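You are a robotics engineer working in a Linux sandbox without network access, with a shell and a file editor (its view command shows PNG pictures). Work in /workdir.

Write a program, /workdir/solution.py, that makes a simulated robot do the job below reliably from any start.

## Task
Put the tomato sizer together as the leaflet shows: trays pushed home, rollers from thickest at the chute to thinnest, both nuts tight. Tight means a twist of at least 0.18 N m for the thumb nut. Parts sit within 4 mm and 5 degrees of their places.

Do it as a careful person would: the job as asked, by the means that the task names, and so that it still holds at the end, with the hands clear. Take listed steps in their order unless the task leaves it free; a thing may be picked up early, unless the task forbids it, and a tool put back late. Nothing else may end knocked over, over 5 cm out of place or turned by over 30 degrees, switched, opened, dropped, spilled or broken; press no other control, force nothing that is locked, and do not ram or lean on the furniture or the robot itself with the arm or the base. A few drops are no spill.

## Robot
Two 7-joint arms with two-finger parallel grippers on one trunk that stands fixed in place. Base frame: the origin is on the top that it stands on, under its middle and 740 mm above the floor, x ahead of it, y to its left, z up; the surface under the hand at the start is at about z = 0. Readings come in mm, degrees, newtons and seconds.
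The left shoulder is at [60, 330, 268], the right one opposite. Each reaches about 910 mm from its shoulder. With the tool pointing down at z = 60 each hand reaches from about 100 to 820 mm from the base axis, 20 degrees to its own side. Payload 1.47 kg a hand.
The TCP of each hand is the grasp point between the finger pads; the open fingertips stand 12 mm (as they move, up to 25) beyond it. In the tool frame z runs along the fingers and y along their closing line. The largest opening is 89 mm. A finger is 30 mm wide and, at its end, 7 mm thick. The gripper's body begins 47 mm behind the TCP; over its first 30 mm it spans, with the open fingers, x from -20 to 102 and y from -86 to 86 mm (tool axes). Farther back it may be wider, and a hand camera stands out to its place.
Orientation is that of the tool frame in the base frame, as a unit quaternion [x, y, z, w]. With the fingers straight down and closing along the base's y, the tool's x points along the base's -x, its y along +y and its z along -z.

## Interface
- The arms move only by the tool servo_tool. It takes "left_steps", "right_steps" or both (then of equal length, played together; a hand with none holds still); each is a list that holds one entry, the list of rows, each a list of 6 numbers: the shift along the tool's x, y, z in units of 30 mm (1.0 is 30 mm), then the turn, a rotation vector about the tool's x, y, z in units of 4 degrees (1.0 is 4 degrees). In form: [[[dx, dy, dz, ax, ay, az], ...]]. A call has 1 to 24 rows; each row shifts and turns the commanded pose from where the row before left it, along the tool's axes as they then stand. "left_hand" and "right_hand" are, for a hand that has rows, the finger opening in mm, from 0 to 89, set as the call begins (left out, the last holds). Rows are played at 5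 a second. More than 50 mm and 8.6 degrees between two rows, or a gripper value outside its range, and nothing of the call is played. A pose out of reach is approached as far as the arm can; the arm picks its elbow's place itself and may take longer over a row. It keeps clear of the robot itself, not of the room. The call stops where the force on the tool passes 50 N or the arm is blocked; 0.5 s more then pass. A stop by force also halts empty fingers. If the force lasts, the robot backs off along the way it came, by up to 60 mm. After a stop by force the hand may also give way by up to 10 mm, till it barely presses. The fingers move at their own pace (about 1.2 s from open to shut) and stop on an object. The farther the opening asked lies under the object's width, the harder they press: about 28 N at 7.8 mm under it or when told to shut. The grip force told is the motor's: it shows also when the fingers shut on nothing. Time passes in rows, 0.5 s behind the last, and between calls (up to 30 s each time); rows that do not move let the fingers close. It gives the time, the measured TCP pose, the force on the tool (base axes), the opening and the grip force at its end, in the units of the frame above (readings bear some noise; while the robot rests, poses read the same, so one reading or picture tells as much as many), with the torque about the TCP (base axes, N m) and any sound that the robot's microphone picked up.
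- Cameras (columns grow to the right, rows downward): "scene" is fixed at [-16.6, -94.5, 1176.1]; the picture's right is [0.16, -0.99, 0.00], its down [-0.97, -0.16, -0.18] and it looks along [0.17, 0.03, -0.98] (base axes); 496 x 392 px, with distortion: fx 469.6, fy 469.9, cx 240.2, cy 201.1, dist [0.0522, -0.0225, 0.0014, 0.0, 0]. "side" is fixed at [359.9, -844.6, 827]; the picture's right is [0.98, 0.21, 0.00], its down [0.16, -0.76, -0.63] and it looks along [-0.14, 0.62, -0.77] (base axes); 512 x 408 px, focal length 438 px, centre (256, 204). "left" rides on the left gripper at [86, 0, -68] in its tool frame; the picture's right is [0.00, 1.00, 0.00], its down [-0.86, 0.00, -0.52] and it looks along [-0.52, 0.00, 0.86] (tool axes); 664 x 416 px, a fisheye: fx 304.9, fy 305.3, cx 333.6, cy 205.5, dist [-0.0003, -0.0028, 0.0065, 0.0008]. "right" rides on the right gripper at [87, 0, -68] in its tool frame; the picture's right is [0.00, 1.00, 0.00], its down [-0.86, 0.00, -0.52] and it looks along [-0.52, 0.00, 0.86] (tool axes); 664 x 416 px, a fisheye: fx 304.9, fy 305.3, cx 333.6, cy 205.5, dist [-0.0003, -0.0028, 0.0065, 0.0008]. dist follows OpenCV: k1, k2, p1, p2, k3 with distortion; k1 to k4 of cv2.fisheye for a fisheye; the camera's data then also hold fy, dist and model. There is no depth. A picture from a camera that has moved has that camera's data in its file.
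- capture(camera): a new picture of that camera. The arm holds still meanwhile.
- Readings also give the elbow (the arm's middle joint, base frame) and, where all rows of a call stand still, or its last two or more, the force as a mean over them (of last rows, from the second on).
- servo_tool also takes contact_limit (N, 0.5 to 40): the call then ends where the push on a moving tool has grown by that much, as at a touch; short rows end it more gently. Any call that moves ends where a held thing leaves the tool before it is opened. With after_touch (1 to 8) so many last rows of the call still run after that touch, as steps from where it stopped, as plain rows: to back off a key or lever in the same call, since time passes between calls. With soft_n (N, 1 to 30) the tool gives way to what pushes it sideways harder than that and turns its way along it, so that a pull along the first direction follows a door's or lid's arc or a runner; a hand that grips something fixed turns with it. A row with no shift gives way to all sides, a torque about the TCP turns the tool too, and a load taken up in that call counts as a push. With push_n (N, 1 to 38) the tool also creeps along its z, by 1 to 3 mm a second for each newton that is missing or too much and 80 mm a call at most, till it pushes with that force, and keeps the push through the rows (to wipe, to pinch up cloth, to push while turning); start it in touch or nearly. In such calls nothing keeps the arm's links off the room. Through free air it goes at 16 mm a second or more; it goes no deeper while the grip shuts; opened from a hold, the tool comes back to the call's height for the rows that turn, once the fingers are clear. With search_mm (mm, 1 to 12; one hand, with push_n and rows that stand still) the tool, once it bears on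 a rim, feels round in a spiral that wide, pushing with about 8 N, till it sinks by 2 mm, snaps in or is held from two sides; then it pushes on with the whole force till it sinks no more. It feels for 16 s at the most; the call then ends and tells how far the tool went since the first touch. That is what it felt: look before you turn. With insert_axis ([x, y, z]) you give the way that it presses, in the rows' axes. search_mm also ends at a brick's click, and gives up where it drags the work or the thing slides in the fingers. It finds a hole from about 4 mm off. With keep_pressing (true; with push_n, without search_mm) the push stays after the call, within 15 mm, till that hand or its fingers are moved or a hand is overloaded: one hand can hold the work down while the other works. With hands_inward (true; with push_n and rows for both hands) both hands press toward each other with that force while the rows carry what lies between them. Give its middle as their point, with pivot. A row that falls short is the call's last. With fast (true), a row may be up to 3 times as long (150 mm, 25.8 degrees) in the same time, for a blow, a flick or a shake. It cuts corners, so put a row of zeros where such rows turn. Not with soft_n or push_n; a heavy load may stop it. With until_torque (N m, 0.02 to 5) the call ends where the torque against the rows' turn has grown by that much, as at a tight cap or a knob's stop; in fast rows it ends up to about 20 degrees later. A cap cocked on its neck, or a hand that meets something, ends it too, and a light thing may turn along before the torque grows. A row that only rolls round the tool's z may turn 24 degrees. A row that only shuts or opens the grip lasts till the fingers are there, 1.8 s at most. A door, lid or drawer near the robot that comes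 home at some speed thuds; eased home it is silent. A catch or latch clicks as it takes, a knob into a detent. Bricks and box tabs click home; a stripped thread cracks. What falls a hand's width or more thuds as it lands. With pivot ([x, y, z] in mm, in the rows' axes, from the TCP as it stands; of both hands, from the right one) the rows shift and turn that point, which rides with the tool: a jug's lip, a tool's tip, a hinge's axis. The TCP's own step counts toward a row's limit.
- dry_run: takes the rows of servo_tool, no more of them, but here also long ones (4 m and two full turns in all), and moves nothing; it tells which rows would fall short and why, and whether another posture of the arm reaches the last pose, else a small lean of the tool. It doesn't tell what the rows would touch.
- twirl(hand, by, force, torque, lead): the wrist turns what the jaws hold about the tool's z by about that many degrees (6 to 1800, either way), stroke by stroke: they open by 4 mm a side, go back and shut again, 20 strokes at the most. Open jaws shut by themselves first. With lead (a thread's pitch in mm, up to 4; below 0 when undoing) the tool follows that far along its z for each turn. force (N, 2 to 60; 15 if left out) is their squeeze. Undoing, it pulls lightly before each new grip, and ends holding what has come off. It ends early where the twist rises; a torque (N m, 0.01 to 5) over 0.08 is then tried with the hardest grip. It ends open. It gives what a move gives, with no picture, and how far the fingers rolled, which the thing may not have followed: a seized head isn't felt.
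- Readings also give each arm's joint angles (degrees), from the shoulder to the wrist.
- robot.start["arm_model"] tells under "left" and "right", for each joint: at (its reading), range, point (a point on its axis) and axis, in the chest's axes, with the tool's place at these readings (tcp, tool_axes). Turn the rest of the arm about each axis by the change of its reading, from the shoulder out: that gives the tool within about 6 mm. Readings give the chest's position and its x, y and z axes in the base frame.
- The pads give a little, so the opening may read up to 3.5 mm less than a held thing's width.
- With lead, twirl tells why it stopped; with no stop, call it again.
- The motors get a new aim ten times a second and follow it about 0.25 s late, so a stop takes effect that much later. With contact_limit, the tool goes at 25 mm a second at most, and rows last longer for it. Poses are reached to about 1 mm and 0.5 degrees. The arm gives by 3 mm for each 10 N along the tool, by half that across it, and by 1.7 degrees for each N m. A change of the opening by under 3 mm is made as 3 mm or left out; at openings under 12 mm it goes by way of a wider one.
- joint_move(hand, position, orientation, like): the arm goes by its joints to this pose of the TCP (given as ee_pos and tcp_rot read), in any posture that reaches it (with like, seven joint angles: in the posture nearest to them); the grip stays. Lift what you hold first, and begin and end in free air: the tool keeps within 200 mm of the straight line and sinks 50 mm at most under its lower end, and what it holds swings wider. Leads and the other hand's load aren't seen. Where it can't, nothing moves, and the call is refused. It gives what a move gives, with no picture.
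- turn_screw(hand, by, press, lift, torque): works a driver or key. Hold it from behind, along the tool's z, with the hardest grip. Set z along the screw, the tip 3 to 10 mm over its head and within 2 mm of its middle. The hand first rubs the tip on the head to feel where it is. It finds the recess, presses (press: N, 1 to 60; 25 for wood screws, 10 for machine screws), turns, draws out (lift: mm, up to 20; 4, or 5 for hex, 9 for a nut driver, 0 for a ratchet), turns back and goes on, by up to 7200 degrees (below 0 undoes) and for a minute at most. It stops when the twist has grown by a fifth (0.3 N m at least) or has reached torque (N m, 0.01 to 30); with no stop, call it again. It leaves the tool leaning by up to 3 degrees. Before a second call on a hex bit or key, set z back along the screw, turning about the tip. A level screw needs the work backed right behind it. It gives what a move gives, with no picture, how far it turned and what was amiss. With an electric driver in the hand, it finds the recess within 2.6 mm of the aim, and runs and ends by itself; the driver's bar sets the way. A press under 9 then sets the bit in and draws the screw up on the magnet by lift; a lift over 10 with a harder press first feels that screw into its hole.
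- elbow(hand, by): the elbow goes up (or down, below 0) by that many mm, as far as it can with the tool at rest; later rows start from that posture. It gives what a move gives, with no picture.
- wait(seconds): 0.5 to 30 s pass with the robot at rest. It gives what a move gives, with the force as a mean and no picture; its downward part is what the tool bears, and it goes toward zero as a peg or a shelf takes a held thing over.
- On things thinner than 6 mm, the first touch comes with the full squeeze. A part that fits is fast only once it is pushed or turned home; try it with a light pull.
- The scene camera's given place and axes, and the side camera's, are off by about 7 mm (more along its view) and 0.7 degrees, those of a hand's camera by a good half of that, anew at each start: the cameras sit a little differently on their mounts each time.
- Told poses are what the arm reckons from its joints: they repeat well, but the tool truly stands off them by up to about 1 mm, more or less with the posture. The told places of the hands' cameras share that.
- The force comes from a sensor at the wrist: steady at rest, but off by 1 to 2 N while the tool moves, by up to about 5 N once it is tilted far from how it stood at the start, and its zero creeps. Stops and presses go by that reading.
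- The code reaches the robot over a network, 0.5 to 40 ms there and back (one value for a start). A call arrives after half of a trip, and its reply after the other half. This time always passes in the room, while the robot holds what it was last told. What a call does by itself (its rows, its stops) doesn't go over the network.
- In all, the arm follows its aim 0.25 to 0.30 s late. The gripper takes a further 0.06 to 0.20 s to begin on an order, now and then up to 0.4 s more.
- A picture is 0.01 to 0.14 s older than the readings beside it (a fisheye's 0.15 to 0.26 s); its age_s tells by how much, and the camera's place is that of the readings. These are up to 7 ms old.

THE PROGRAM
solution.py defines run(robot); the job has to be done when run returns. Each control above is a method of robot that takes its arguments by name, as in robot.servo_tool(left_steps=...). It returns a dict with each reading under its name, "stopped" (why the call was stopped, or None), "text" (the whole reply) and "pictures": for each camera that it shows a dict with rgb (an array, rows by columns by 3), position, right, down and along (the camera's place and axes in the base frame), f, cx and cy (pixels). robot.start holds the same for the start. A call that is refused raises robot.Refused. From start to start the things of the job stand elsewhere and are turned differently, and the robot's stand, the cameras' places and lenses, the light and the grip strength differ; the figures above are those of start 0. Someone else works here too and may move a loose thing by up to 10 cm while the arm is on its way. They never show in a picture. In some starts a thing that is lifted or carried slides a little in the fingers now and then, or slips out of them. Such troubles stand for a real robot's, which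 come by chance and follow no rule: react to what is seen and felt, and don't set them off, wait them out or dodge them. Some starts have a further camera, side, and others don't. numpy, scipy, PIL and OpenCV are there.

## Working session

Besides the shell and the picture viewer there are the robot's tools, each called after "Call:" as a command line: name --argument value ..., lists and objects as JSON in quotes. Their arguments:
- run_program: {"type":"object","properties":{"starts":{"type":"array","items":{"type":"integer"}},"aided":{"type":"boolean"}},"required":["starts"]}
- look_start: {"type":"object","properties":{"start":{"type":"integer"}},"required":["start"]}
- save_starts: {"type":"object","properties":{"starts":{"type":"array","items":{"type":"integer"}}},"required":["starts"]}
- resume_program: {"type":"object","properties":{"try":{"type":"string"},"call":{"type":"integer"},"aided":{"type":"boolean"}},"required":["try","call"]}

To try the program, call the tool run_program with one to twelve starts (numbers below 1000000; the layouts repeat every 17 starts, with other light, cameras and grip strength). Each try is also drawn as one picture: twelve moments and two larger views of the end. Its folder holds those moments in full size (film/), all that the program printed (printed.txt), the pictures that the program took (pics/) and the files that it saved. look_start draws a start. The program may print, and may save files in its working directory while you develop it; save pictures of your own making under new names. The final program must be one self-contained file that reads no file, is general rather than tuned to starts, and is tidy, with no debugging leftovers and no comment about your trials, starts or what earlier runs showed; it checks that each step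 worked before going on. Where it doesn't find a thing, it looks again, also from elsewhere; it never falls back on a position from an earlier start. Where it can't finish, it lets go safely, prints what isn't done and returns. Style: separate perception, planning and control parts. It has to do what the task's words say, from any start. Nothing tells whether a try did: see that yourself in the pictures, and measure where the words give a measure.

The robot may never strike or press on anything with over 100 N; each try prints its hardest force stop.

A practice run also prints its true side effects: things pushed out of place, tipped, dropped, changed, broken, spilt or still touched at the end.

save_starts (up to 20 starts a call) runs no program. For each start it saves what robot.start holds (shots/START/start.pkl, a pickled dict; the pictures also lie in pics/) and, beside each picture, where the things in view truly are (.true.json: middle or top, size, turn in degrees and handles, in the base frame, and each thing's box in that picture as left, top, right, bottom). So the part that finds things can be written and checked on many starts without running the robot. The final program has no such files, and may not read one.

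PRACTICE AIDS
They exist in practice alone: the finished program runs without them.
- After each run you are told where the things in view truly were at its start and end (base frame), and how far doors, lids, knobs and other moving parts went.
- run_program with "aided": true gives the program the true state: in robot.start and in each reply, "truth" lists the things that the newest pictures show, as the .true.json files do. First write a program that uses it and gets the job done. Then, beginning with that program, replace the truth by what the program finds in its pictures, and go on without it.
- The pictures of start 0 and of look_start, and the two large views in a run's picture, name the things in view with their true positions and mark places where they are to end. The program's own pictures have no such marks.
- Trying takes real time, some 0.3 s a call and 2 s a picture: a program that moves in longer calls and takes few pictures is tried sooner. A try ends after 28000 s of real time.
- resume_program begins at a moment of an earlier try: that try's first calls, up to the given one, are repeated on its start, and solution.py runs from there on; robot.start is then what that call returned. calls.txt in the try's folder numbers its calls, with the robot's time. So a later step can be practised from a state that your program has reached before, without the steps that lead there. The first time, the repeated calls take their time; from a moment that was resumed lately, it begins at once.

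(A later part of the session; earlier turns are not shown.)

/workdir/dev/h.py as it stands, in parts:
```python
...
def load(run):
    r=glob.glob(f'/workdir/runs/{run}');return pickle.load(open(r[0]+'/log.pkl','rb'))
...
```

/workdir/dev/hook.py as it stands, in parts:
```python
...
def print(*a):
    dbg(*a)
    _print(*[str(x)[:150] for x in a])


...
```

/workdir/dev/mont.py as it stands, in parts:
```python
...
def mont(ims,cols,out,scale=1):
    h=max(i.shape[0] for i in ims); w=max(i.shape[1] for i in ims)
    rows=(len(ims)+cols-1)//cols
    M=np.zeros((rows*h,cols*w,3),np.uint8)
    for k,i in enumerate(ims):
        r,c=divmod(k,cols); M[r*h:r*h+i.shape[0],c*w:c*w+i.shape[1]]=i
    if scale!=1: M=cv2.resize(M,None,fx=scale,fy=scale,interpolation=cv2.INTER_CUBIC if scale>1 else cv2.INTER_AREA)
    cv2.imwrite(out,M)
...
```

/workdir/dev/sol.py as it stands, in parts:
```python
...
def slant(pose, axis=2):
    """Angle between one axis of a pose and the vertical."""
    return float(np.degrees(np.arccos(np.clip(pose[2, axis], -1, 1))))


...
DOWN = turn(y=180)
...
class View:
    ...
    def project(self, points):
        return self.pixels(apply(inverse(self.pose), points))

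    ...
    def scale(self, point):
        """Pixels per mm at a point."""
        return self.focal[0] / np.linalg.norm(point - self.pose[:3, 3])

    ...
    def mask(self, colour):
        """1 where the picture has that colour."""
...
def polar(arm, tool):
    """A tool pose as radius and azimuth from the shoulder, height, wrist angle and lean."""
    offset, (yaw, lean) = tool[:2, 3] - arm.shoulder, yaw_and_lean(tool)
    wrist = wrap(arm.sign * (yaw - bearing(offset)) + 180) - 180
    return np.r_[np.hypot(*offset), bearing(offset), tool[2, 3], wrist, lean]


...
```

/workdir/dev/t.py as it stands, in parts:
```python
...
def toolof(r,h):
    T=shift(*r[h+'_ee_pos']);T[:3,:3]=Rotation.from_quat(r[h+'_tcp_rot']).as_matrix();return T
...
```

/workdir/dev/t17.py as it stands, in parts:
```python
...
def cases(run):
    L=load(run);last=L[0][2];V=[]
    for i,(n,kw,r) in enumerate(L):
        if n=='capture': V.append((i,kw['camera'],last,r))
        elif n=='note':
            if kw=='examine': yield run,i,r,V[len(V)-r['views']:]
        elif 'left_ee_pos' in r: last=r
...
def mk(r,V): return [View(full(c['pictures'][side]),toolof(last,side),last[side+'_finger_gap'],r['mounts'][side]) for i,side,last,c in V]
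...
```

View /workdir/v/m1.png

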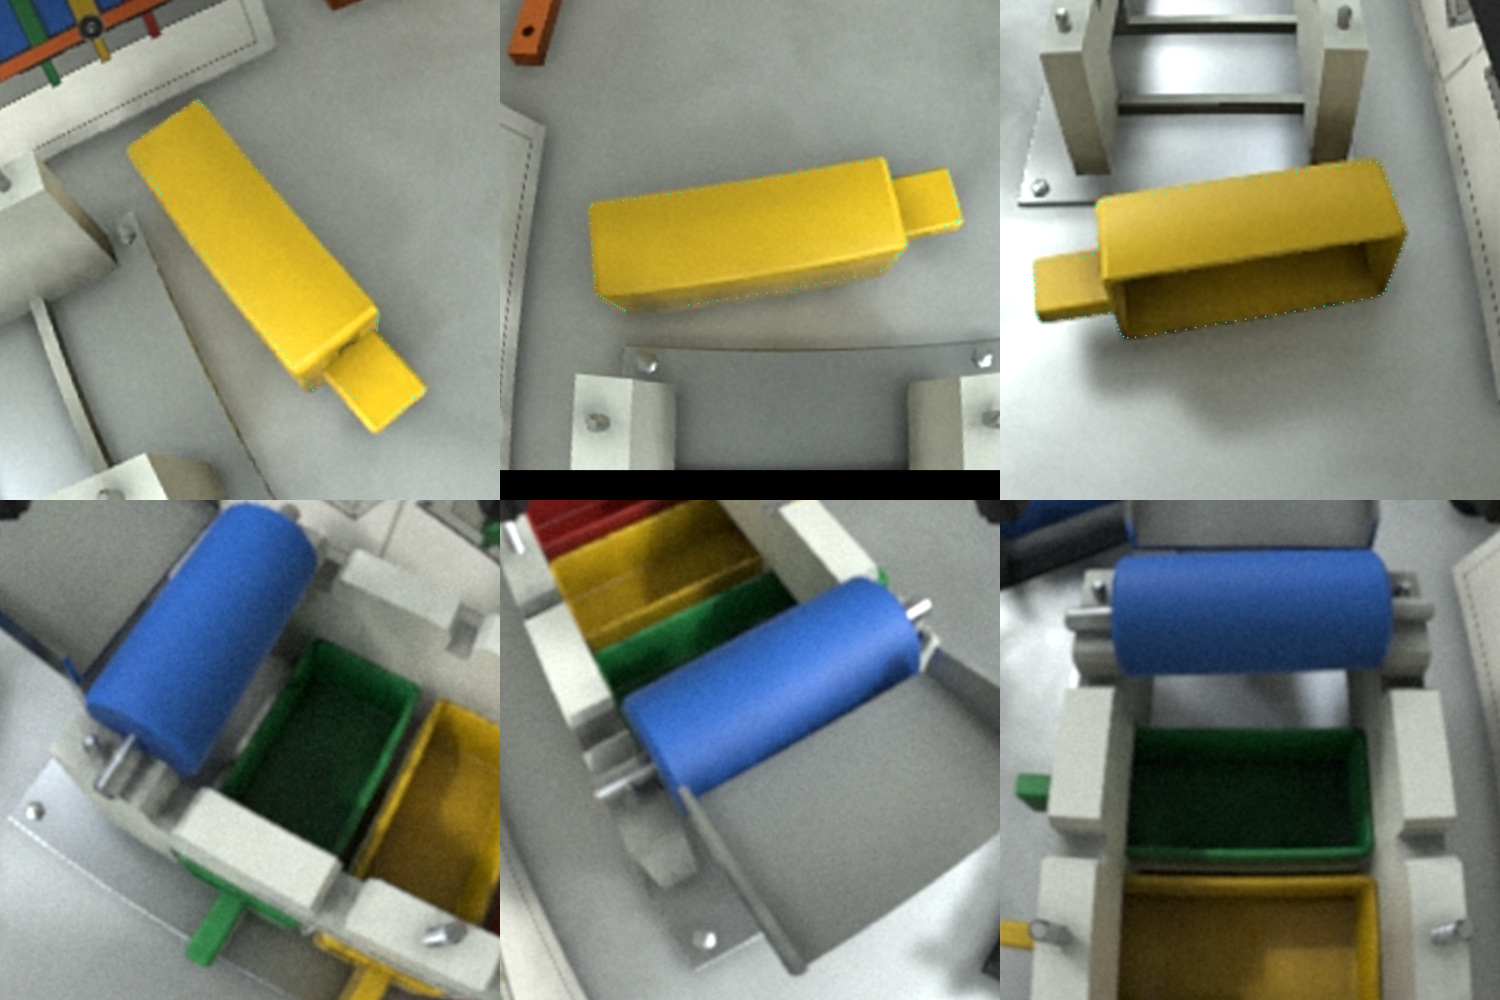

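```bash
cd /workdir/dev && python - <<'EOF'
from h import *
L=load('021_start8');prev=None
job_sh=np.array([60,330])
class A: shoulder=job_sh;sign=-1
for i in range(850,1076):
    n,kw,r=L[i]
    if n=='servo_tool' and 'left_steps' in kw:
        q=np.round(r['left_joint angles']).astype(int)
        if prev is None or np.abs(q-prev)[:6].max()>18: print(i,polar(A,toolof(r,'left')).round(),round(slant(toolof(r,'left')@DOWN)),q,r['left_finger_gap']);prev=q
print(L[0][2]['arm_model']['left']['range'],L[0][2]['arm_model']['right']['range'])
print([r['text'] for n,kw,r in L[1040:1068] if n=='dry_run'][:4])
EOF
grep '  try.*aside thumb' ../runs/021_start8/dbg.txt | grep 'True True'; grep '  try.*aside thumb' ../runs/021_start14/dbg.txt | grep 'True True'
```

```text
853 [ 408.  -13.  274. -121.   -0.   14.] 14 [ 40 -21 -29 130   3  61 -62] 88.8
854 [ 413.  -17.  100. -118.    0.   15.] 15 [ 46  -2 -33 144  23  34 -85] 88.8
858 [ 413.  -17.   30. -118.   -0.   15.] 15 [  46   12  -31  143   47   27 -105] 44.9
861 [ 412.  -17.  100. -118.   -0.   15.] 15 [ 48  -2 -35 144  23  33 -85] 27.1
862 [460.  -1.  71. -91.  -0.  15.] 15 [  35   18  -40  128   38   46 -122] 27.1
867 [467.  -1. 147. -31.   0.  -0.] 0 [  40    7  -39  125    5   50 -153] 88.8
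872 [ 461.   -3.  147. -273.    0.   -0.] 0 [ 62   8 -60 126  10  50  86] 88.8
876 [ 461.   -1.  147. -123.   -0.    0.] 0 [ 43   6 -42 126   5  50 -60] 88.8
886 [ 460.   -2.   29. -115.    0.   -0.] 0 [ 39  23 -37 130  25  34 -83] 45.2
894 [ 473.  -12.  149. -146.   -4.   -1.] 4 [ 56   7 -44 125   1  49 -33] 27.1
899 [ 350.   64.  319. -175.   -1.    0.] 1 [  4 -43 -47 124 -30  89  26] 88.4
904 [429.  19. 321. -89.   0.  -0.] 0 [ 69 -38 -65 110 -34  89 -62] 88.4
905 [479. -11. 147. -41.  -0.   0.] 0 [ 116  -47  -92  118  -51   70 -104] 88.4
909 [ 477.  -12.  170. -191.   -0.   -0.] 0 [ 123  -16 -108  120  -18   57   25] 88.4
915 [ 473.  -11.  147. -101.    0.   -0.] 0 [116 -33 -98 121 -38  61 -52] 88.4
920 [ 385.   -6.  102. -184.   -0.  -28.] 28 [ 133  -28 -122  117  -19   78   20] 88.4
928 [ 476.   -2.   66. -182.   -0.   62.] 62 [ 41  47 -38 155  -2 -74  30] 27.1
933 [505.  -1. 197. -50.   0.   8.] 8 [  18   54  -50   57 -138  -90   26] 88.8
940 [ 497.   -2.  147. -180.   -0.   -0.] 0 [  38   62  -77   79 -120  -84  142] 88.8
966 [ 460.   -2.   35. -182.    0.   -0.] 0 [  43   64  -70   98 -115  -68  134] 27.7
970 [466.  -1. 147. -38.  -0.   0.] 0 [  32   41  -50   87 -147  -67   12] 88.8
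976 [ 456.   -2.  147. -180.   -0.   -0.] 0 [  46   58  -80   94 -122  -80  136] 88.8
995 [460.  -2.  75. -92.  -0.   0.] 0 [  37   50  -57   95 -133  -62   55] 27.1
1005 [ 456.   -2.  148. -180.   -0.   -0.] 0 [  46   58  -80   94 -122  -80  136] 88.8
1015 [463.  -3. 102. -93.  -0. -28.] 28 [  55   63  -70   86 -147  -66   77] 88.8
1023 [ 482.   -2.   66. -182.   -0.   62.] 62 [ 46  51 -44 154  -4 -74  36] 28.1
1028 [503.  -1. 196. -50.   0.   8.] 8 [  18   53  -48   58 -140  -89   27] 88.8
1035 [ 496.   -2.  147. -180.   -0.   -0.] 0 [  38   61  -76   79 -121  -83  142] 88.8
[[-175.0, 175.0], [-116.0, 118.0], [-175.0, 175.0], [-3.0, 181.0], [-175.0, 175.0], [-95.0, 178.0], [-175.0, 175.0]] [[-175.0, 175.0], [-116.0, 118.0], [-175.0, 175.0], [-3.0, 181.0], [-175.0, 175.0], [-95.0, 178.0], [-175.0, 175.0]]
['left hand would fall short: row 18, 19, 20, 21 (row 18: joint 6, 7 at its end (1 is at the shoulder); short by 49.0 mm and 2.0 degrees; another posture of the arm reaches the last pose)', 'left hand would fall short: row 16, 17, 18, 19, 20, 21, 22 (row 16: joint 6, 7 at its end (1 is at the shoulder); short by 20.0 mm and 3.0 degrees; another posture of the arm reaches the last pose)', 'left hand would fall short: row 16, 17, 18, 19, 20, 21, 22 (row 16: joint 6, 7 at its end (1 is at the shoulder); short by 27.0 mm and 1.0 degrees; another posture of the arm reaches the last pose)', 'left hand would fall short: row 15, 16, 17, 18, 19, 20, 21, 22 (row 15: joint 6, 7 at its end (1 is at the shoulder); short by 28.0 mm and 4.0 degrees; another posture of the arm reaches the last pose)']
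  try left aside thumb nut [ 413.  -17.   30. -118.    0.   15.] [460.  -1.  71. -91.  -0.  15.] 45.0 True True #853
  try left aside thumb nut [ 385.   -6.   32. -185.   -0.  -28.] [ 477.   -2.   67. -182.    0.   62.] 45.0 True True #920
  try left aside thumb nut [ 499.   -3.   34. -182.    0.   -0.] [ 460.   -2.   75. -182.    0.   -0.] 45.0 True True #957
  try left aside thumb nut [ 460.   -1.   34. -181.   -0.   -0.] [460.  -2.  75. -92.  -0.  -0.] 45.0 True True #987
  try left aside thumb nut [463.  -3.  32. -93.   0. -28.] [ 482.   -2.   67. -182.    0.   62.] 45.0 True True #1015
  try right aside thumb nut [ 452.   57.   32. -206.   -0.  -28.] [ 498.   49.   66. -184.   -0.   62.] 45.0 True True #710
  try left aside thumb nut [ 291.  -63.  159. -276.   -0.   -0.] [428. -45.  69. -90.  -0.   7.] 45.0 True True #735
  try left aside thumb nut [ 369.  -50.   32. -271.   -0.  -28.] [ 404.  -37.   66. -262.    0.   62.] 45.0 True True #775
  try left aside thumb nut [ 411.  -32.   32. -257.   -0.  -28.] [ 404.  -36.   66. -261.   -0.   62.] 45.0 True True #804
  try right aside thumb nut [ 383.   48.   94. -221.    0.   -0.] [ 481.   48.   69. -228.   -0.   49.] 45.0 True True #837
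```

```bash
cd /workdir/dev && cat > t19.py <<'EOF'
# crops of an examine around a given point, with the black mask
from t17 import *
ims=[]
for a in sys.argv[1:]:
    run,n,*p=a.split(':');p=np.array(p,float)
    for run,i,r,V in cases(run):
        if abs(i-int(n))<=1:
            for v in mk(r,V):
                im=bgr(v);c=v.project(p[None])[0].astype(int);W=int(45*v.scale(p));m=v.mask(KINDS[r['kind']].colour)
                c=np.clip(c,0,[663,415])
                cut=lambda x:cv2.resize(cv2.copyMakeBorder(x,W,W,W,W,0)[c[1]:c[1]+2*W,c[0]:c[0]+2*W][::-1,::-1],(250,250),interpolation=cv2.INTER_CUBIC)
                a=cut(im);b=a.copy();b[cut(m)>.5]=(255,0,255);ims+=[a,b]
mont(ims,6,'/workdir/v/m1.png')
EOF
python t19.py 021_start8:1214:516:34:8 021_start8:849:516:34:8 021_start14:628:375:-202:82 021_start14:684:375:-202:82 021_start14:662:242:-164:8
```

```text
(no output)
```

View /workdir/v/m1.png

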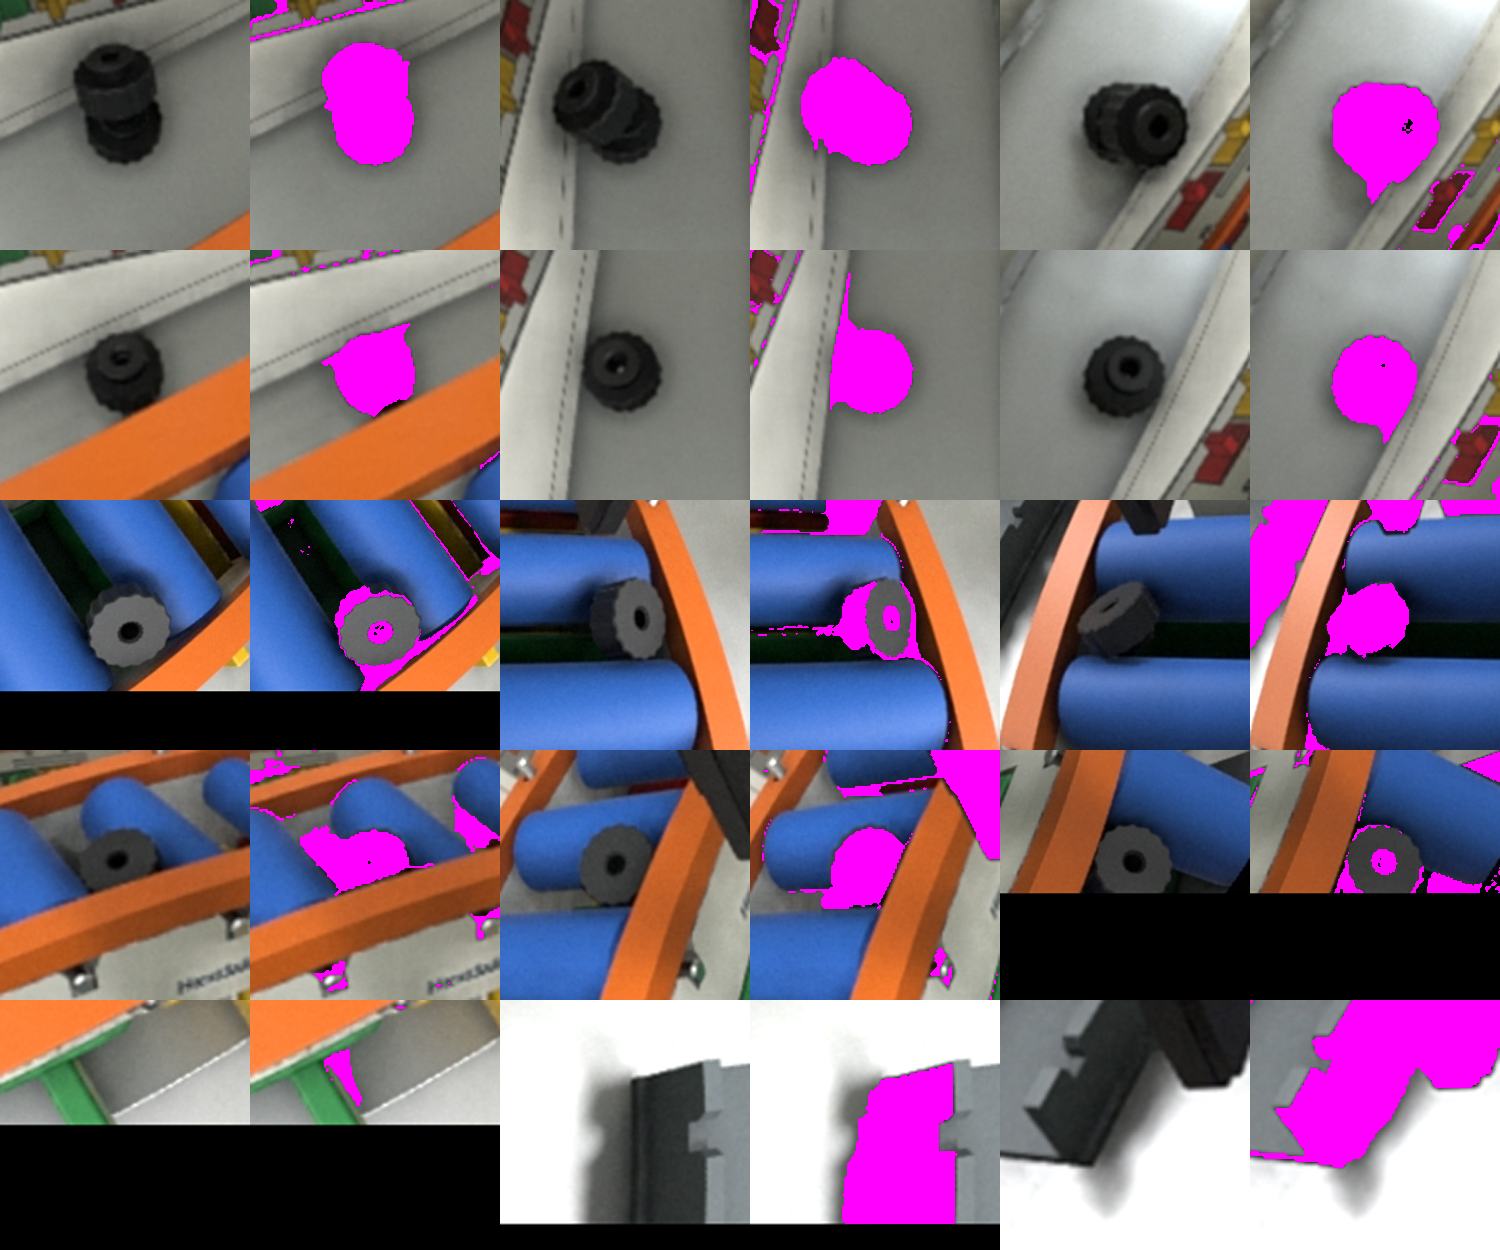

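```bash
cd /workdir && wc -l src/*.py && cat build.sh && cat src/a_base.py src/b_models.py
```

```text
   118 src/a_base.py
   298 src/b_models.py
   628 src/c_see.py
   389 src/d_plan.py
   123 src/e_arm.py
   555 src/f_job.py
  2111 total
#!/bin/bash
cd /workdir
cat src/a_base.py src/b_models.py src/c_see.py src/d_plan.py src/e_arm.py src/f_job.py > dev/sol.py
if [ "$1" = final ]; then grep -v '# DEV$' dev/sol.py > solution.py; else cat dev/sol.py dev/hook.py > solution.py; [ -n "$1" ] && echo "_INJECT = $1" >> solution.py; fi
python -c "import sys;sys.path.insert(0,'/workdir');import solution" && wc -l solution.py
"""Assembles the tomato sizer: trays, rollers, keeper bars, thumb nuts.

Units are mm, degrees and newtons. Poses are 4 x 4 matrices in the base frame.
The file has four parts: geometry and models, perception, planning, control.
"""
import collections
import functools
import heapq
import itertools
import re
from dataclasses import dataclass

import cv2
import numpy as np
from scipy import ndimage
from scipy.spatial.transform import Rotation


# =============================================================================
# Geometry
# =============================================================================

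def shift(x=0.0, y=0.0, z=0.0):
    pose = np.eye(4)
    pose[:3, 3] = x, y, z
    return pose


def turn(x=0.0, y=0.0, z=0.0):
    """Rotation given as a rotation vector in degrees."""
    pose = np.eye(4)
    pose[:3, :3] = Rotation.from_rotvec([x, y, z], degrees=True).as_matrix()
    return pose


def step(six):
    return shift(*six[:3]) @ turn(*six[3:])


def six_of(pose):
    return np.r_[pose[:3, 3], Rotation.from_matrix(pose[:3, :3]).as_rotvec(degrees=True)]


def inverse(pose):
    result = np.eye(4)
    result[:3, :3] = pose[:3, :3].T
    result[:3, 3] = -pose[:3, :3].T @ pose[:3, 3]
    return result


def apply(pose, points):
    return np.asarray(points, float) @ pose[:3, :3].T + pose[:3, 3]


def unit(vectors):
    return vectors / np.maximum(np.linalg.norm(vectors, axis=-1, keepdims=True), 1e-9)


def wrap(angle, period=360.0):
    return (angle + period / 2) % period - period / 2


def bearing(vector):
    return float(np.degrees(np.arctan2(vector[1], vector[0])))


def distance(a, b):
    """Level distance between the origins of two poses."""
    return float(np.linalg.norm(a[:2, 3] - b[:2, 3]))


def slant(pose, axis=2):
    """Angle between one axis of a pose and the vertical."""
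    return float(np.degrees(np.arccos(np.clip(pose[2, axis], -1, 1))))


def alike(pose, others, within):
    """How many of some other poses are within that many mm and a few degrees of a pose."""
    return sum((np.abs(six_of(inverse(other) @ pose)) < [within] * 3 + [6] * 3).all() for other in others)


def about(point, rotation):
    return shift(*point) @ rotation @ shift(*-point)


def level_axes(origin, y_axis):
    """Axes with the given y and a level x."""
    axes, x_axis = shift(*origin), unit(np.cross(y_axis, [0, 0, 1]))
    axes[:3, :3] = np.c_[x_axis, y_axis, np.cross(x_axis, y_axis)]
    return axes


DOWN = turn(y=180)


def hand_pose(position, yaw=0.0, pitch=0.0):
    """Fingers down, the camera looking along yaw; pitch swings the fingers that way."""
    return shift(*position) @ turn(z=yaw) @ turn(y=-pitch) @ DOWN


def yaw_and_lean(tool):
    """Splits a tool's orientation into turn(z=yaw) @ turn(*lean) @ DOWN."""
    x, y, z, w = Rotation.from_matrix((tool @ DOWN)[:3, :3]).as_quat()
    yaw = wrap(2 * np.degrees(np.arctan2(z, w)))
    return yaw, six_of(turn(z=-yaw) @ tool @ DOWN)[3:5]


def line(start, end, length, angle=8.0):
    """Poses along the straight way from start to end, the start left out."""
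    change = six_of(inverse(start) @ end)
    count = max(1, int(np.ceil(max(np.linalg.norm(change[:3]) / length,
                                   np.linalg.norm(change[3:]) / angle))))
    return [start @ step(change * (k + 1) / count) for k in range(count)]


def path(corners, length):
    """Poses along the straight ways from corner to corner, the first left out."""
    return [pose for start, end in zip(corners, corners[1:]) for pose in line(start, end, length)]


# =============================================================================
# Models
# =============================================================================
# The sizer's own axes: origin on the table between the studs, x from the front
# wall to the back wall, y toward the chute. A part's own axes: x along it, z up,
# origin in the middle of its underside (of a roller: on its axis).

WALL_INNER, WALL_OUTER, WALL_HALF, WALL_TOP = 44.0, 60.0, 125.0, 78.0
PLATE_TOP, RAIL_TOP, LINTEL, BAY_EDGE = 4.0, 12.0, 40.0, 86.0
NOTCHES, NOTCH_HALF, AXLE_HEIGHT = (84.0, 28.0, -28.0, -84.0), 6.9, 70.0
BAYS, RAILS = (58.0, 0.0, -58.0), (87.0, 29.0, -29.0, -87.0)
STUD_X, STUD_TOP, PIN_Y, PIN_TOP = 52.0, 98.0, 110.0, 86.0
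TRAY_HALF, TAB_END, ROLLER_HALF, BAR_HEIGHT, NUT_HEIGHT = 53.0, 81.0, 42.0, 12.0, 17.0
RACK_HEIGHT = 30.0
HUES = {"red": (0, 10), "orange": (21, 9), "yellow": (45, 12), "green": (136, 22), "blue": (220, 16)}


def box(x, y, z):
    return np.array([sorted(x), sorted(y), sorted(z)], float).T


def box_points(bounds, spacing):
    """Points on the faces of a box."""
    counts = np.ceil((bounds[1] - bounds[0]) / spacing).astype(int) + 1
    grid = np.array(list(itertools.product(*map(np.linspace, bounds[0], bounds[1], counts))))
    return grid[(np.isclose(grid, bounds[0]) | np.isclose(grid, bounds[1])).any(axis=1)]


def crossing(eye, points, boxes, margin=0.3):
    """Where the rays from eye (0) through points (1) enter and leave each box."""
    rays = points - eye
    rays = np.where(np.abs(rays) < 1e-9, 1e-9, rays)[:, None]
    near, far = (boxes[:, 0] + margin - eye) / rays, (boxes[:, 1] - margin - eye) / rays
    return np.minimum(near, far).max(axis=2), np.maximum(near, far).min(axis=2)


def edge(start, end, spacing, *vectors):
    """Samples of a straight edge: rows of point, direction and the given vectors."""
    start, end = np.array(start, float), np.array(end, float)
    count = max(1, round(np.linalg.norm(end - start) / spacing))
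    return [[start + (end - start) * (k + 0.5) / count, unit(end - start), *vectors]
            for k in range(count)]


def prism(section, low, high, spacing, pose=np.eye(4)):
    """Edge samples of an upright convex prism, with the normals of the two faces at each."""
    rows, up = [], np.array([0.0, 0.0, 1.0])
    following = np.roll(section, -1, axis=0)
    normals = unit(np.cross(np.c_[following - section, np.zeros(len(section))], up))
    for k, (a, b) in enumerate(zip(section, following)):
        rows += edge([*a, low], [*b, low], spacing, normals[k], -up)
        rows += edge([*a, high], [*b, high], spacing, normals[k], up)
        rows += edge([*a, low], [*a, high], spacing, normals[k], normals[k - 1])
    return np.array(rows) @ pose[:3, :3].T + np.array([1, 0, 0, 0])[:, None] * pose[:3, 3]


def circle(radius, count=40):
    angles = np.linspace(0, 2 * np.pi, count, endpoint=False)
    return radius * np.c_[np.cos(angles), np.sin(angles)]


def rectangle(x, y):
    return np.array([[x[0], y[0]], [x[1], y[0]], [x[1], y[1]], [x[0], y[1]]], float)


def rounded(half_x, half_y, radius):
    arc = circle(radius, 12) @ turn(z=15)[:2, :2].T
    return arc + np.sign(arc) * [half_x - radius, half_y - radius]


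class Wireframe:
    """Fixed edges, each with the direction toward its brighter side."""

    def __init__(self, rows, boxes=()):
        self.points, self.along, self.brighter = np.array(rows, float).reshape(-1, 3, 3).transpose(1, 0, 2)
        self.boxes = np.array(boxes).reshape(-1, 2, 3)

    def edges(self, eye):
        enter, leave = crossing(eye, self.points, self.boxes)
        keep = ~((enter < leave) & (enter < 1) & (leave > 0)).any(axis=1)
        return self.points[keep], self.along[keep], self.brighter[keep]


def bore(x, radius, height):
    """Wireframe rows for the rims of an upright hole through a part."""
    return [[(x + radius * c, radius * s, z), (-s, c, 0), (c, s, 0)] for c, s in circle(1.0, 20) for z in (0, height)]


def pierces(eye, points, piece):
    """Which of the rays from eye through points meet a prism."""
    normals = np.unique(piece[:, 2:].reshape(-1, 3).round(4), axis=0)
    room = (piece[:, 0] @ normals.T).max(axis=0) + 0.3 - normals @ eye
    pace = (points - eye) @ normals.T + 1e-9
    return np.where(pace < 0, room / pace, 0).max(axis=1) < np.where(pace > 0, room / pace, np.inf).min(axis=1)


@dataclass(eq=False)
class Kind:
    """A loose part: its prisms and marks for seeing it, its boxes for keeping clear of it.

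    sides are the turns by which it can lie on the table, the right way up first.
    """
    name: str
    family: str
    colour: str
    body: np.ndarray
    pieces: list
    boxes: list
    marks: list
    sides: tuple

    def __post_init__(self):
        self.boxes, self.marks = np.array(self.boxes), Wireframe(self.marks, [self.body])
        self.middle, self.size = self.body.mean(axis=0), np.ptp(self.body, axis=0)
        self.points = np.vstack([box_points(bounds, 8) for bounds in self.boxes])
        self.sides = [self.laid(turn(*angles)) for angles in self.sides]

    def laid(self, pose):
        """The pose shifted so that the part touches the table with its middle over the origin."""
        return shift(*-apply(pose, self.middle)[:2], -apply(pose, self.points)[:, 2].min()) @ pose

    def settled(self, pose):
        """The pose in which the part lies on the table on the side that is most nearly down."""
        up = pose[2, :3]
        if self is NUT and abs(up[2]) < 0.65:
            side = unit(up * [1, 1, 0])
        else:
            side = max((side[2, :3] for side in self.sides), key=up.dot)
        axis = np.cross(pose[:3, :3] @ side, [0, 0, 1])
        angle = np.degrees(np.arctan2(np.linalg.norm(axis), side @ up))
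        return shift(*apply(pose, self.middle)[:2]) @ self.laid(turn(*unit(axis) * angle) @ pose)

    def edges(self, eye):
        """The outline seen from eye: points, directions, and directions into the part."""
        rows = []
        for piece in self.pieces:
            sight = eye - piece[:, 0]
            outline = piece[(piece[:, 2] * sight).sum(axis=1) * (piece[:, 3] * sight).sum(axis=1) < 0]
            for other in self.pieces:
                if other is not piece:
                    outline = outline[~pierces(eye, outline[:, 0], other)]
            rows.append(outline)
        points, along, first, second = np.vstack(rows).transpose(1, 0, 2)
        return points, along, -(first + second)


def steps_round(radius):
    """Half sides of three rectangles that together fill a circle."""
    return radius * np.array([[1, 0.33], [0.76, 0.76], [0.33, 1]])


def tray_kind(colour):
    body = box((-TRAY_HALF, TRAY_HALF), (-25, 25), (0, 34))
    pieces = [prism(rounded(TRAY_HALF, 24.8, 4.6), 3.5, 34, 4), prism(rounded(TRAY_HALF - 3, 21.8, 3), 0.3, 4, 4),
              prism(rectangle((1 - TAB_END, -TRAY_HALF), (-4.5, 4.5)), 12, 32, 3)]
    rim = [row for s in (-1, 1) for row in edge((-45, s * 22.3, 34), (45, s * 22.3, 34), 6, (0, s, 0))
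           + edge((s * 50.3, -18, 34), (s * 50.3, 18, 34), 6, (s, 0, 0))]
    return Kind(f"{colour} tray", "tray", colour, body, pieces, [body, box((-TAB_END, -TRAY_HALF), (-5, 5), (12, 32))],
                rim, ((0, 0, 0), (90, 0, 0), (-90, 0, 0), (180, 0, 0)))


def roller_kind(name, radius):
    length = -ROLLER_HALF, ROLLER_HALF
    piece = prism(circle(radius - 0.15), 0.5 - ROLLER_HALF, ROLLER_HALF - 0.5, 4, turn(y=90))
    return Kind(f"{name} roller", "roller", "blue", box(length, (-radius, radius), (-radius, radius)), [piece],
                [box(length, (-y, y), (-z, z)) for y, z in steps_round(radius)] + AXLES, [], ((0, 0, 0),))


def bar_kind():
    body = box((-125, 125), (-8, 8), (0, BAR_HEIGHT))
    holes = bore(0, 3.6, BAR_HEIGHT) + bore(PIN_Y, 3.2, BAR_HEIGHT) + bore(-PIN_Y, 3.2, BAR_HEIGHT)
    return Kind("keeper bar", "bar", "orange", body, [prism(rectangle((-124.6, 124.6), (-7.9, 7.9)), 0.4, BAR_HEIGHT, 3)],
                [body], holes, ((0, 0, 0), (90, 0, 0), (-90, 0, 0)))


def nut_kind():
    pieces = [prism(circle(13.4), 5.2, 16.8, 3), prism(circle(7.9, 24), 0.2, 5.2, 3)]
    boxes = [box((-x, x), (-y, y), (5, NUT_HEIGHT)) for x, y in steps_round(13.5)] + [box((-7, 7), (-7, 7), (0, 5))]
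    return Kind("thumb nut", "nut", "black", box((-13.5, 13.5), (-13.5, 13.5), (0, NUT_HEIGHT)), pieces, boxes,
                bore(0, 4.0, NUT_HEIGHT), ((0, 0, 0), (180, 0, 0)))


AXLES = [box((s * ROLLER_HALF, s * 62), (-4, 4), (-4, 4)) for s in (-1, 1)]
TRAYS = [tray_kind(colour) for colour in ("green", "yellow", "red")]
ROLLERS = [roller_kind(*entry) for entry in (("thickest", 20.0), ("thick", 17.0), ("thin", 14.0), ("thinnest", 11.0))]
BAR, NUT = bar_kind(), nut_kind()
COLOUR_GROUPS = [[kind] for kind in TRAYS] + [ROLLERS, [BAR], [NUT]]


def wall_tops():
    """The stretches in y of the flat wall tops between the notches."""
    ends = sorted([-WALL_HALF, WALL_HALF] + [y + s * NOTCH_HALF for y in NOTCHES for s in (-1, 1)])
    return list(zip(ends[::2], ends[1::2]))


CHUTE = [box((-28, 28), (142, 148), (PLATE_TOP, 95)), box((-42, 42), (127, 144), (81, 94)),
         box((-42, 42), (144, 160), (90, 104)), box((-42, 42), (160, 176), (100, 113))]
CHUTE += [box((s * 40, s * 43), y, z) for s in (-1, 1)
          for y, z in (((124, 150), (84, 117)), ((150, 177), (97, 134)))]
WALLS = [box((s * WALL_INNER, s * WALL_OUTER), (-WALL_HALF, WALL_HALF), (PLATE_TOP, WALL_TOP))
         for s in (-1, 1)]
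POSTS = [box((s * STUD_X - 3, s * STUD_X + 3), (y - 3, y + 3), (WALL_TOP, top))
         for s in (-1, 1) for y, top in ((-PIN_Y, PIN_TOP), (0, STUD_TOP), (PIN_Y, PIN_TOP))]
SIZER_BOXES = np.array(CHUTE + WALLS + POSTS + [box((-85, 70), (-158, 158), (0, PLATE_TOP))])
RACK_BOXES = np.array([box((s * 44, s * 54), (-110, 110), (0, RACK_HEIGHT + 4)) for s in (-1, 1)]
                      + [box((-60, 60), (-110, 110), (0, 5))])


def sizer_wireframe(covers=()):
    """The sizer's edges; covers are the boxes of the parts that are on it."""
    x_axis, y_axis, z_axis = np.eye(3)
    rows, boxes = [], CHUTE + list(covers)
    for s in (-1, 1):
        inner, outer = s * WALL_INNER, s * WALL_OUTER
        boxes.append(box((inner, outer), (-WALL_HALF, WALL_HALF), (PLATE_TOP, AXLE_HEIGHT - 4)))
        for low, high in wall_tops():
            rows += edge((inner, low + 2, WALL_TOP), (inner, high - 2, WALL_TOP), 6, s * x_axis)
            rows += edge((outer, low + 2, WALL_TOP), (outer, high - 2, WALL_TOP), 6, -s * x_axis)
            rows += edge((inner + 2 * s, low, WALL_TOP), (outer - 2 * s, low, WALL_TOP), 4, y_axis)
            rows += edge((inner + 2 * s, high, WALL_TOP), (outer - 2 * s, high, WALL_TOP), 4, -y_axis)
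            boxes.append(box((inner, outer), (low, high), (PLATE_TOP, WALL_TOP)))
        rows += edge((-WALL_OUTER, s * BAY_EDGE, PLATE_TOP + 3), (-WALL_OUTER, s * BAY_EDGE, LINTEL - 2),
                     4, s * y_axis)
        for y in RAILS:
            rows += edge((-40, y + 3 * s, RAIL_TOP), (40, y + 3 * s, RAIL_TOP), 10, -s * y_axis)
    rows += edge((-WALL_OUTER, -BAY_EDGE + 4, LINTEL), (-WALL_OUTER, BAY_EDGE - 4, LINTEL), 6, z_axis)
    rows += edge((WALL_INNER, -120, PLATE_TOP), (WALL_INNER, 120, PLATE_TOP), 12, z_axis)
    return Wireframe(rows, boxes)


SURROUNDINGS = np.array([box((350, 450), (-900, 900), (0, 900)), box((-450, 350), (-900, -570), (0, 50)),
                         box((-450, 350), (530, 1500), (0, 100)), box((60, 350), (530, 1500), (0, 280))])
SHEET = shift(z=6) @ turn(y=30)
SHEET_BOXES = np.array([box((0, 45), (-210, 210), (0, 297)), box((45, 140), (-210, 210), (70, 190))])


def leaflet_wireframe(spacing):
    """The outline of the leaflet in the axes of its sheet, which leans back on a stand."""
    _, y_axis, z_axis = np.eye(3)
    return Wireframe(edge((0, -205, 0), (0, 205, 0), spacing, z_axis)
                     + edge((0, -205, 297), (0, 205, 297), spacing, -z_axis)
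                     + edge((0, -210, 5), (0, -210, 292), spacing, y_axis)
                     + edge((0, 210, 5), (0, 210, 292), spacing, -y_axis))


HAND_CAMERA = shift(86.7, 0, -68) @ turn(z=90) @ turn(x=-31.14)


def tip_reach(gap):
    """How far the fingertips stand beyond the TCP at an opening."""
    return float(np.interp(gap, [0, 10, 28, 40, 60, 75, 89], [24.2, 25.0, 24.9, 24.0, 21.1, 17.4, 12.2]))


def gripper_boxes(gap):
    """The gripper in its tool axes: fingers, links, body, camera."""
    half, tip, knee, boxes = gap / 2, tip_reach(gap), 57 + 0.33 * gap, []
    for s in (-1, 1):
        boxes += [box((-15, 15), (s * half, s * (half + 7)), (tip - 8, tip)),
                  box((-15, 15), (s * half, s * (half + 13.6)), (tip - 41, tip - 8)),
                  box((-14, 14), (s * half * 0.9, s * (half + 21)), (tip - 52, tip - 41)),
                  box((-10, 10), (s * half * 0.8, s * (half + knee + 17) / 2), (tip - 64, tip - 48)),
                  box((-8, 8), (s * 30, s * knee), (tip - 100, tip - 60))]
    return boxes + [box((-22, 22), (-54, 54), (-100, -49)), box((-38, 38), (-52, 52), (-200, -100)),
                    box((-60, -34), (-22, 22), (-124, -77)), box((74, 109), (-16, 16), (-101, -58)),
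                    box((34, 80), (-6, 6), (-128, -88))]


def finger_wireframe(gap):
    """The outline of the wide open fingers as the hand's own camera sees it."""
    x_axis, y_axis, z_axis = np.eye(3)
    rows = []
    for s in (-1, 1):
        pad = s * gap / 2
        rows += edge((-14.4, pad, -22), (-14.4, pad, 6), 2, -x_axis)
        rows += edge((-10, pad, 10.45), (10, pad, 10.45), 2, z_axis)
        rows += edge((15, pad + s * 2.6, 10.5), (15, pad + s * 6, 10.5), 0.6, z_axis)
        rows += edge((15, pad + s * 7.6, -3), (15, pad + s * 7.6, 9), 1.5, s * y_axis)
    return Wireframe(rows)


@dataclass(eq=False)
class Seat:
    """Where a part belongs, in the sizer's axes."""
    name: str
    kind: Kind
    home: np.ndarray


SIDES = (("back", STUD_X), ("front", -STUD_X))
STEPS = [
    [Seat(kind.name, kind, shift(WALL_INNER - TRAY_HALF, y, PLATE_TOP)) for kind, y in zip(TRAYS, BAYS)],
    [Seat(kind.name, kind, shift(0, y, AXLE_HEIGHT)) for kind, y in zip(ROLLERS, NOTCHES)],
    [Seat(f"{side} keeper bar", BAR, shift(x, 0, WALL_TOP) @ turn(z=90)) for side, x in SIDES],
    [Seat(f"{side} thumb nut", NUT, shift(x, 0, WALL_TOP + BAR_HEIGHT)) for side, x in SIDES],
]
SEATS = [seat for seats in STEPS for seat in seats]
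```

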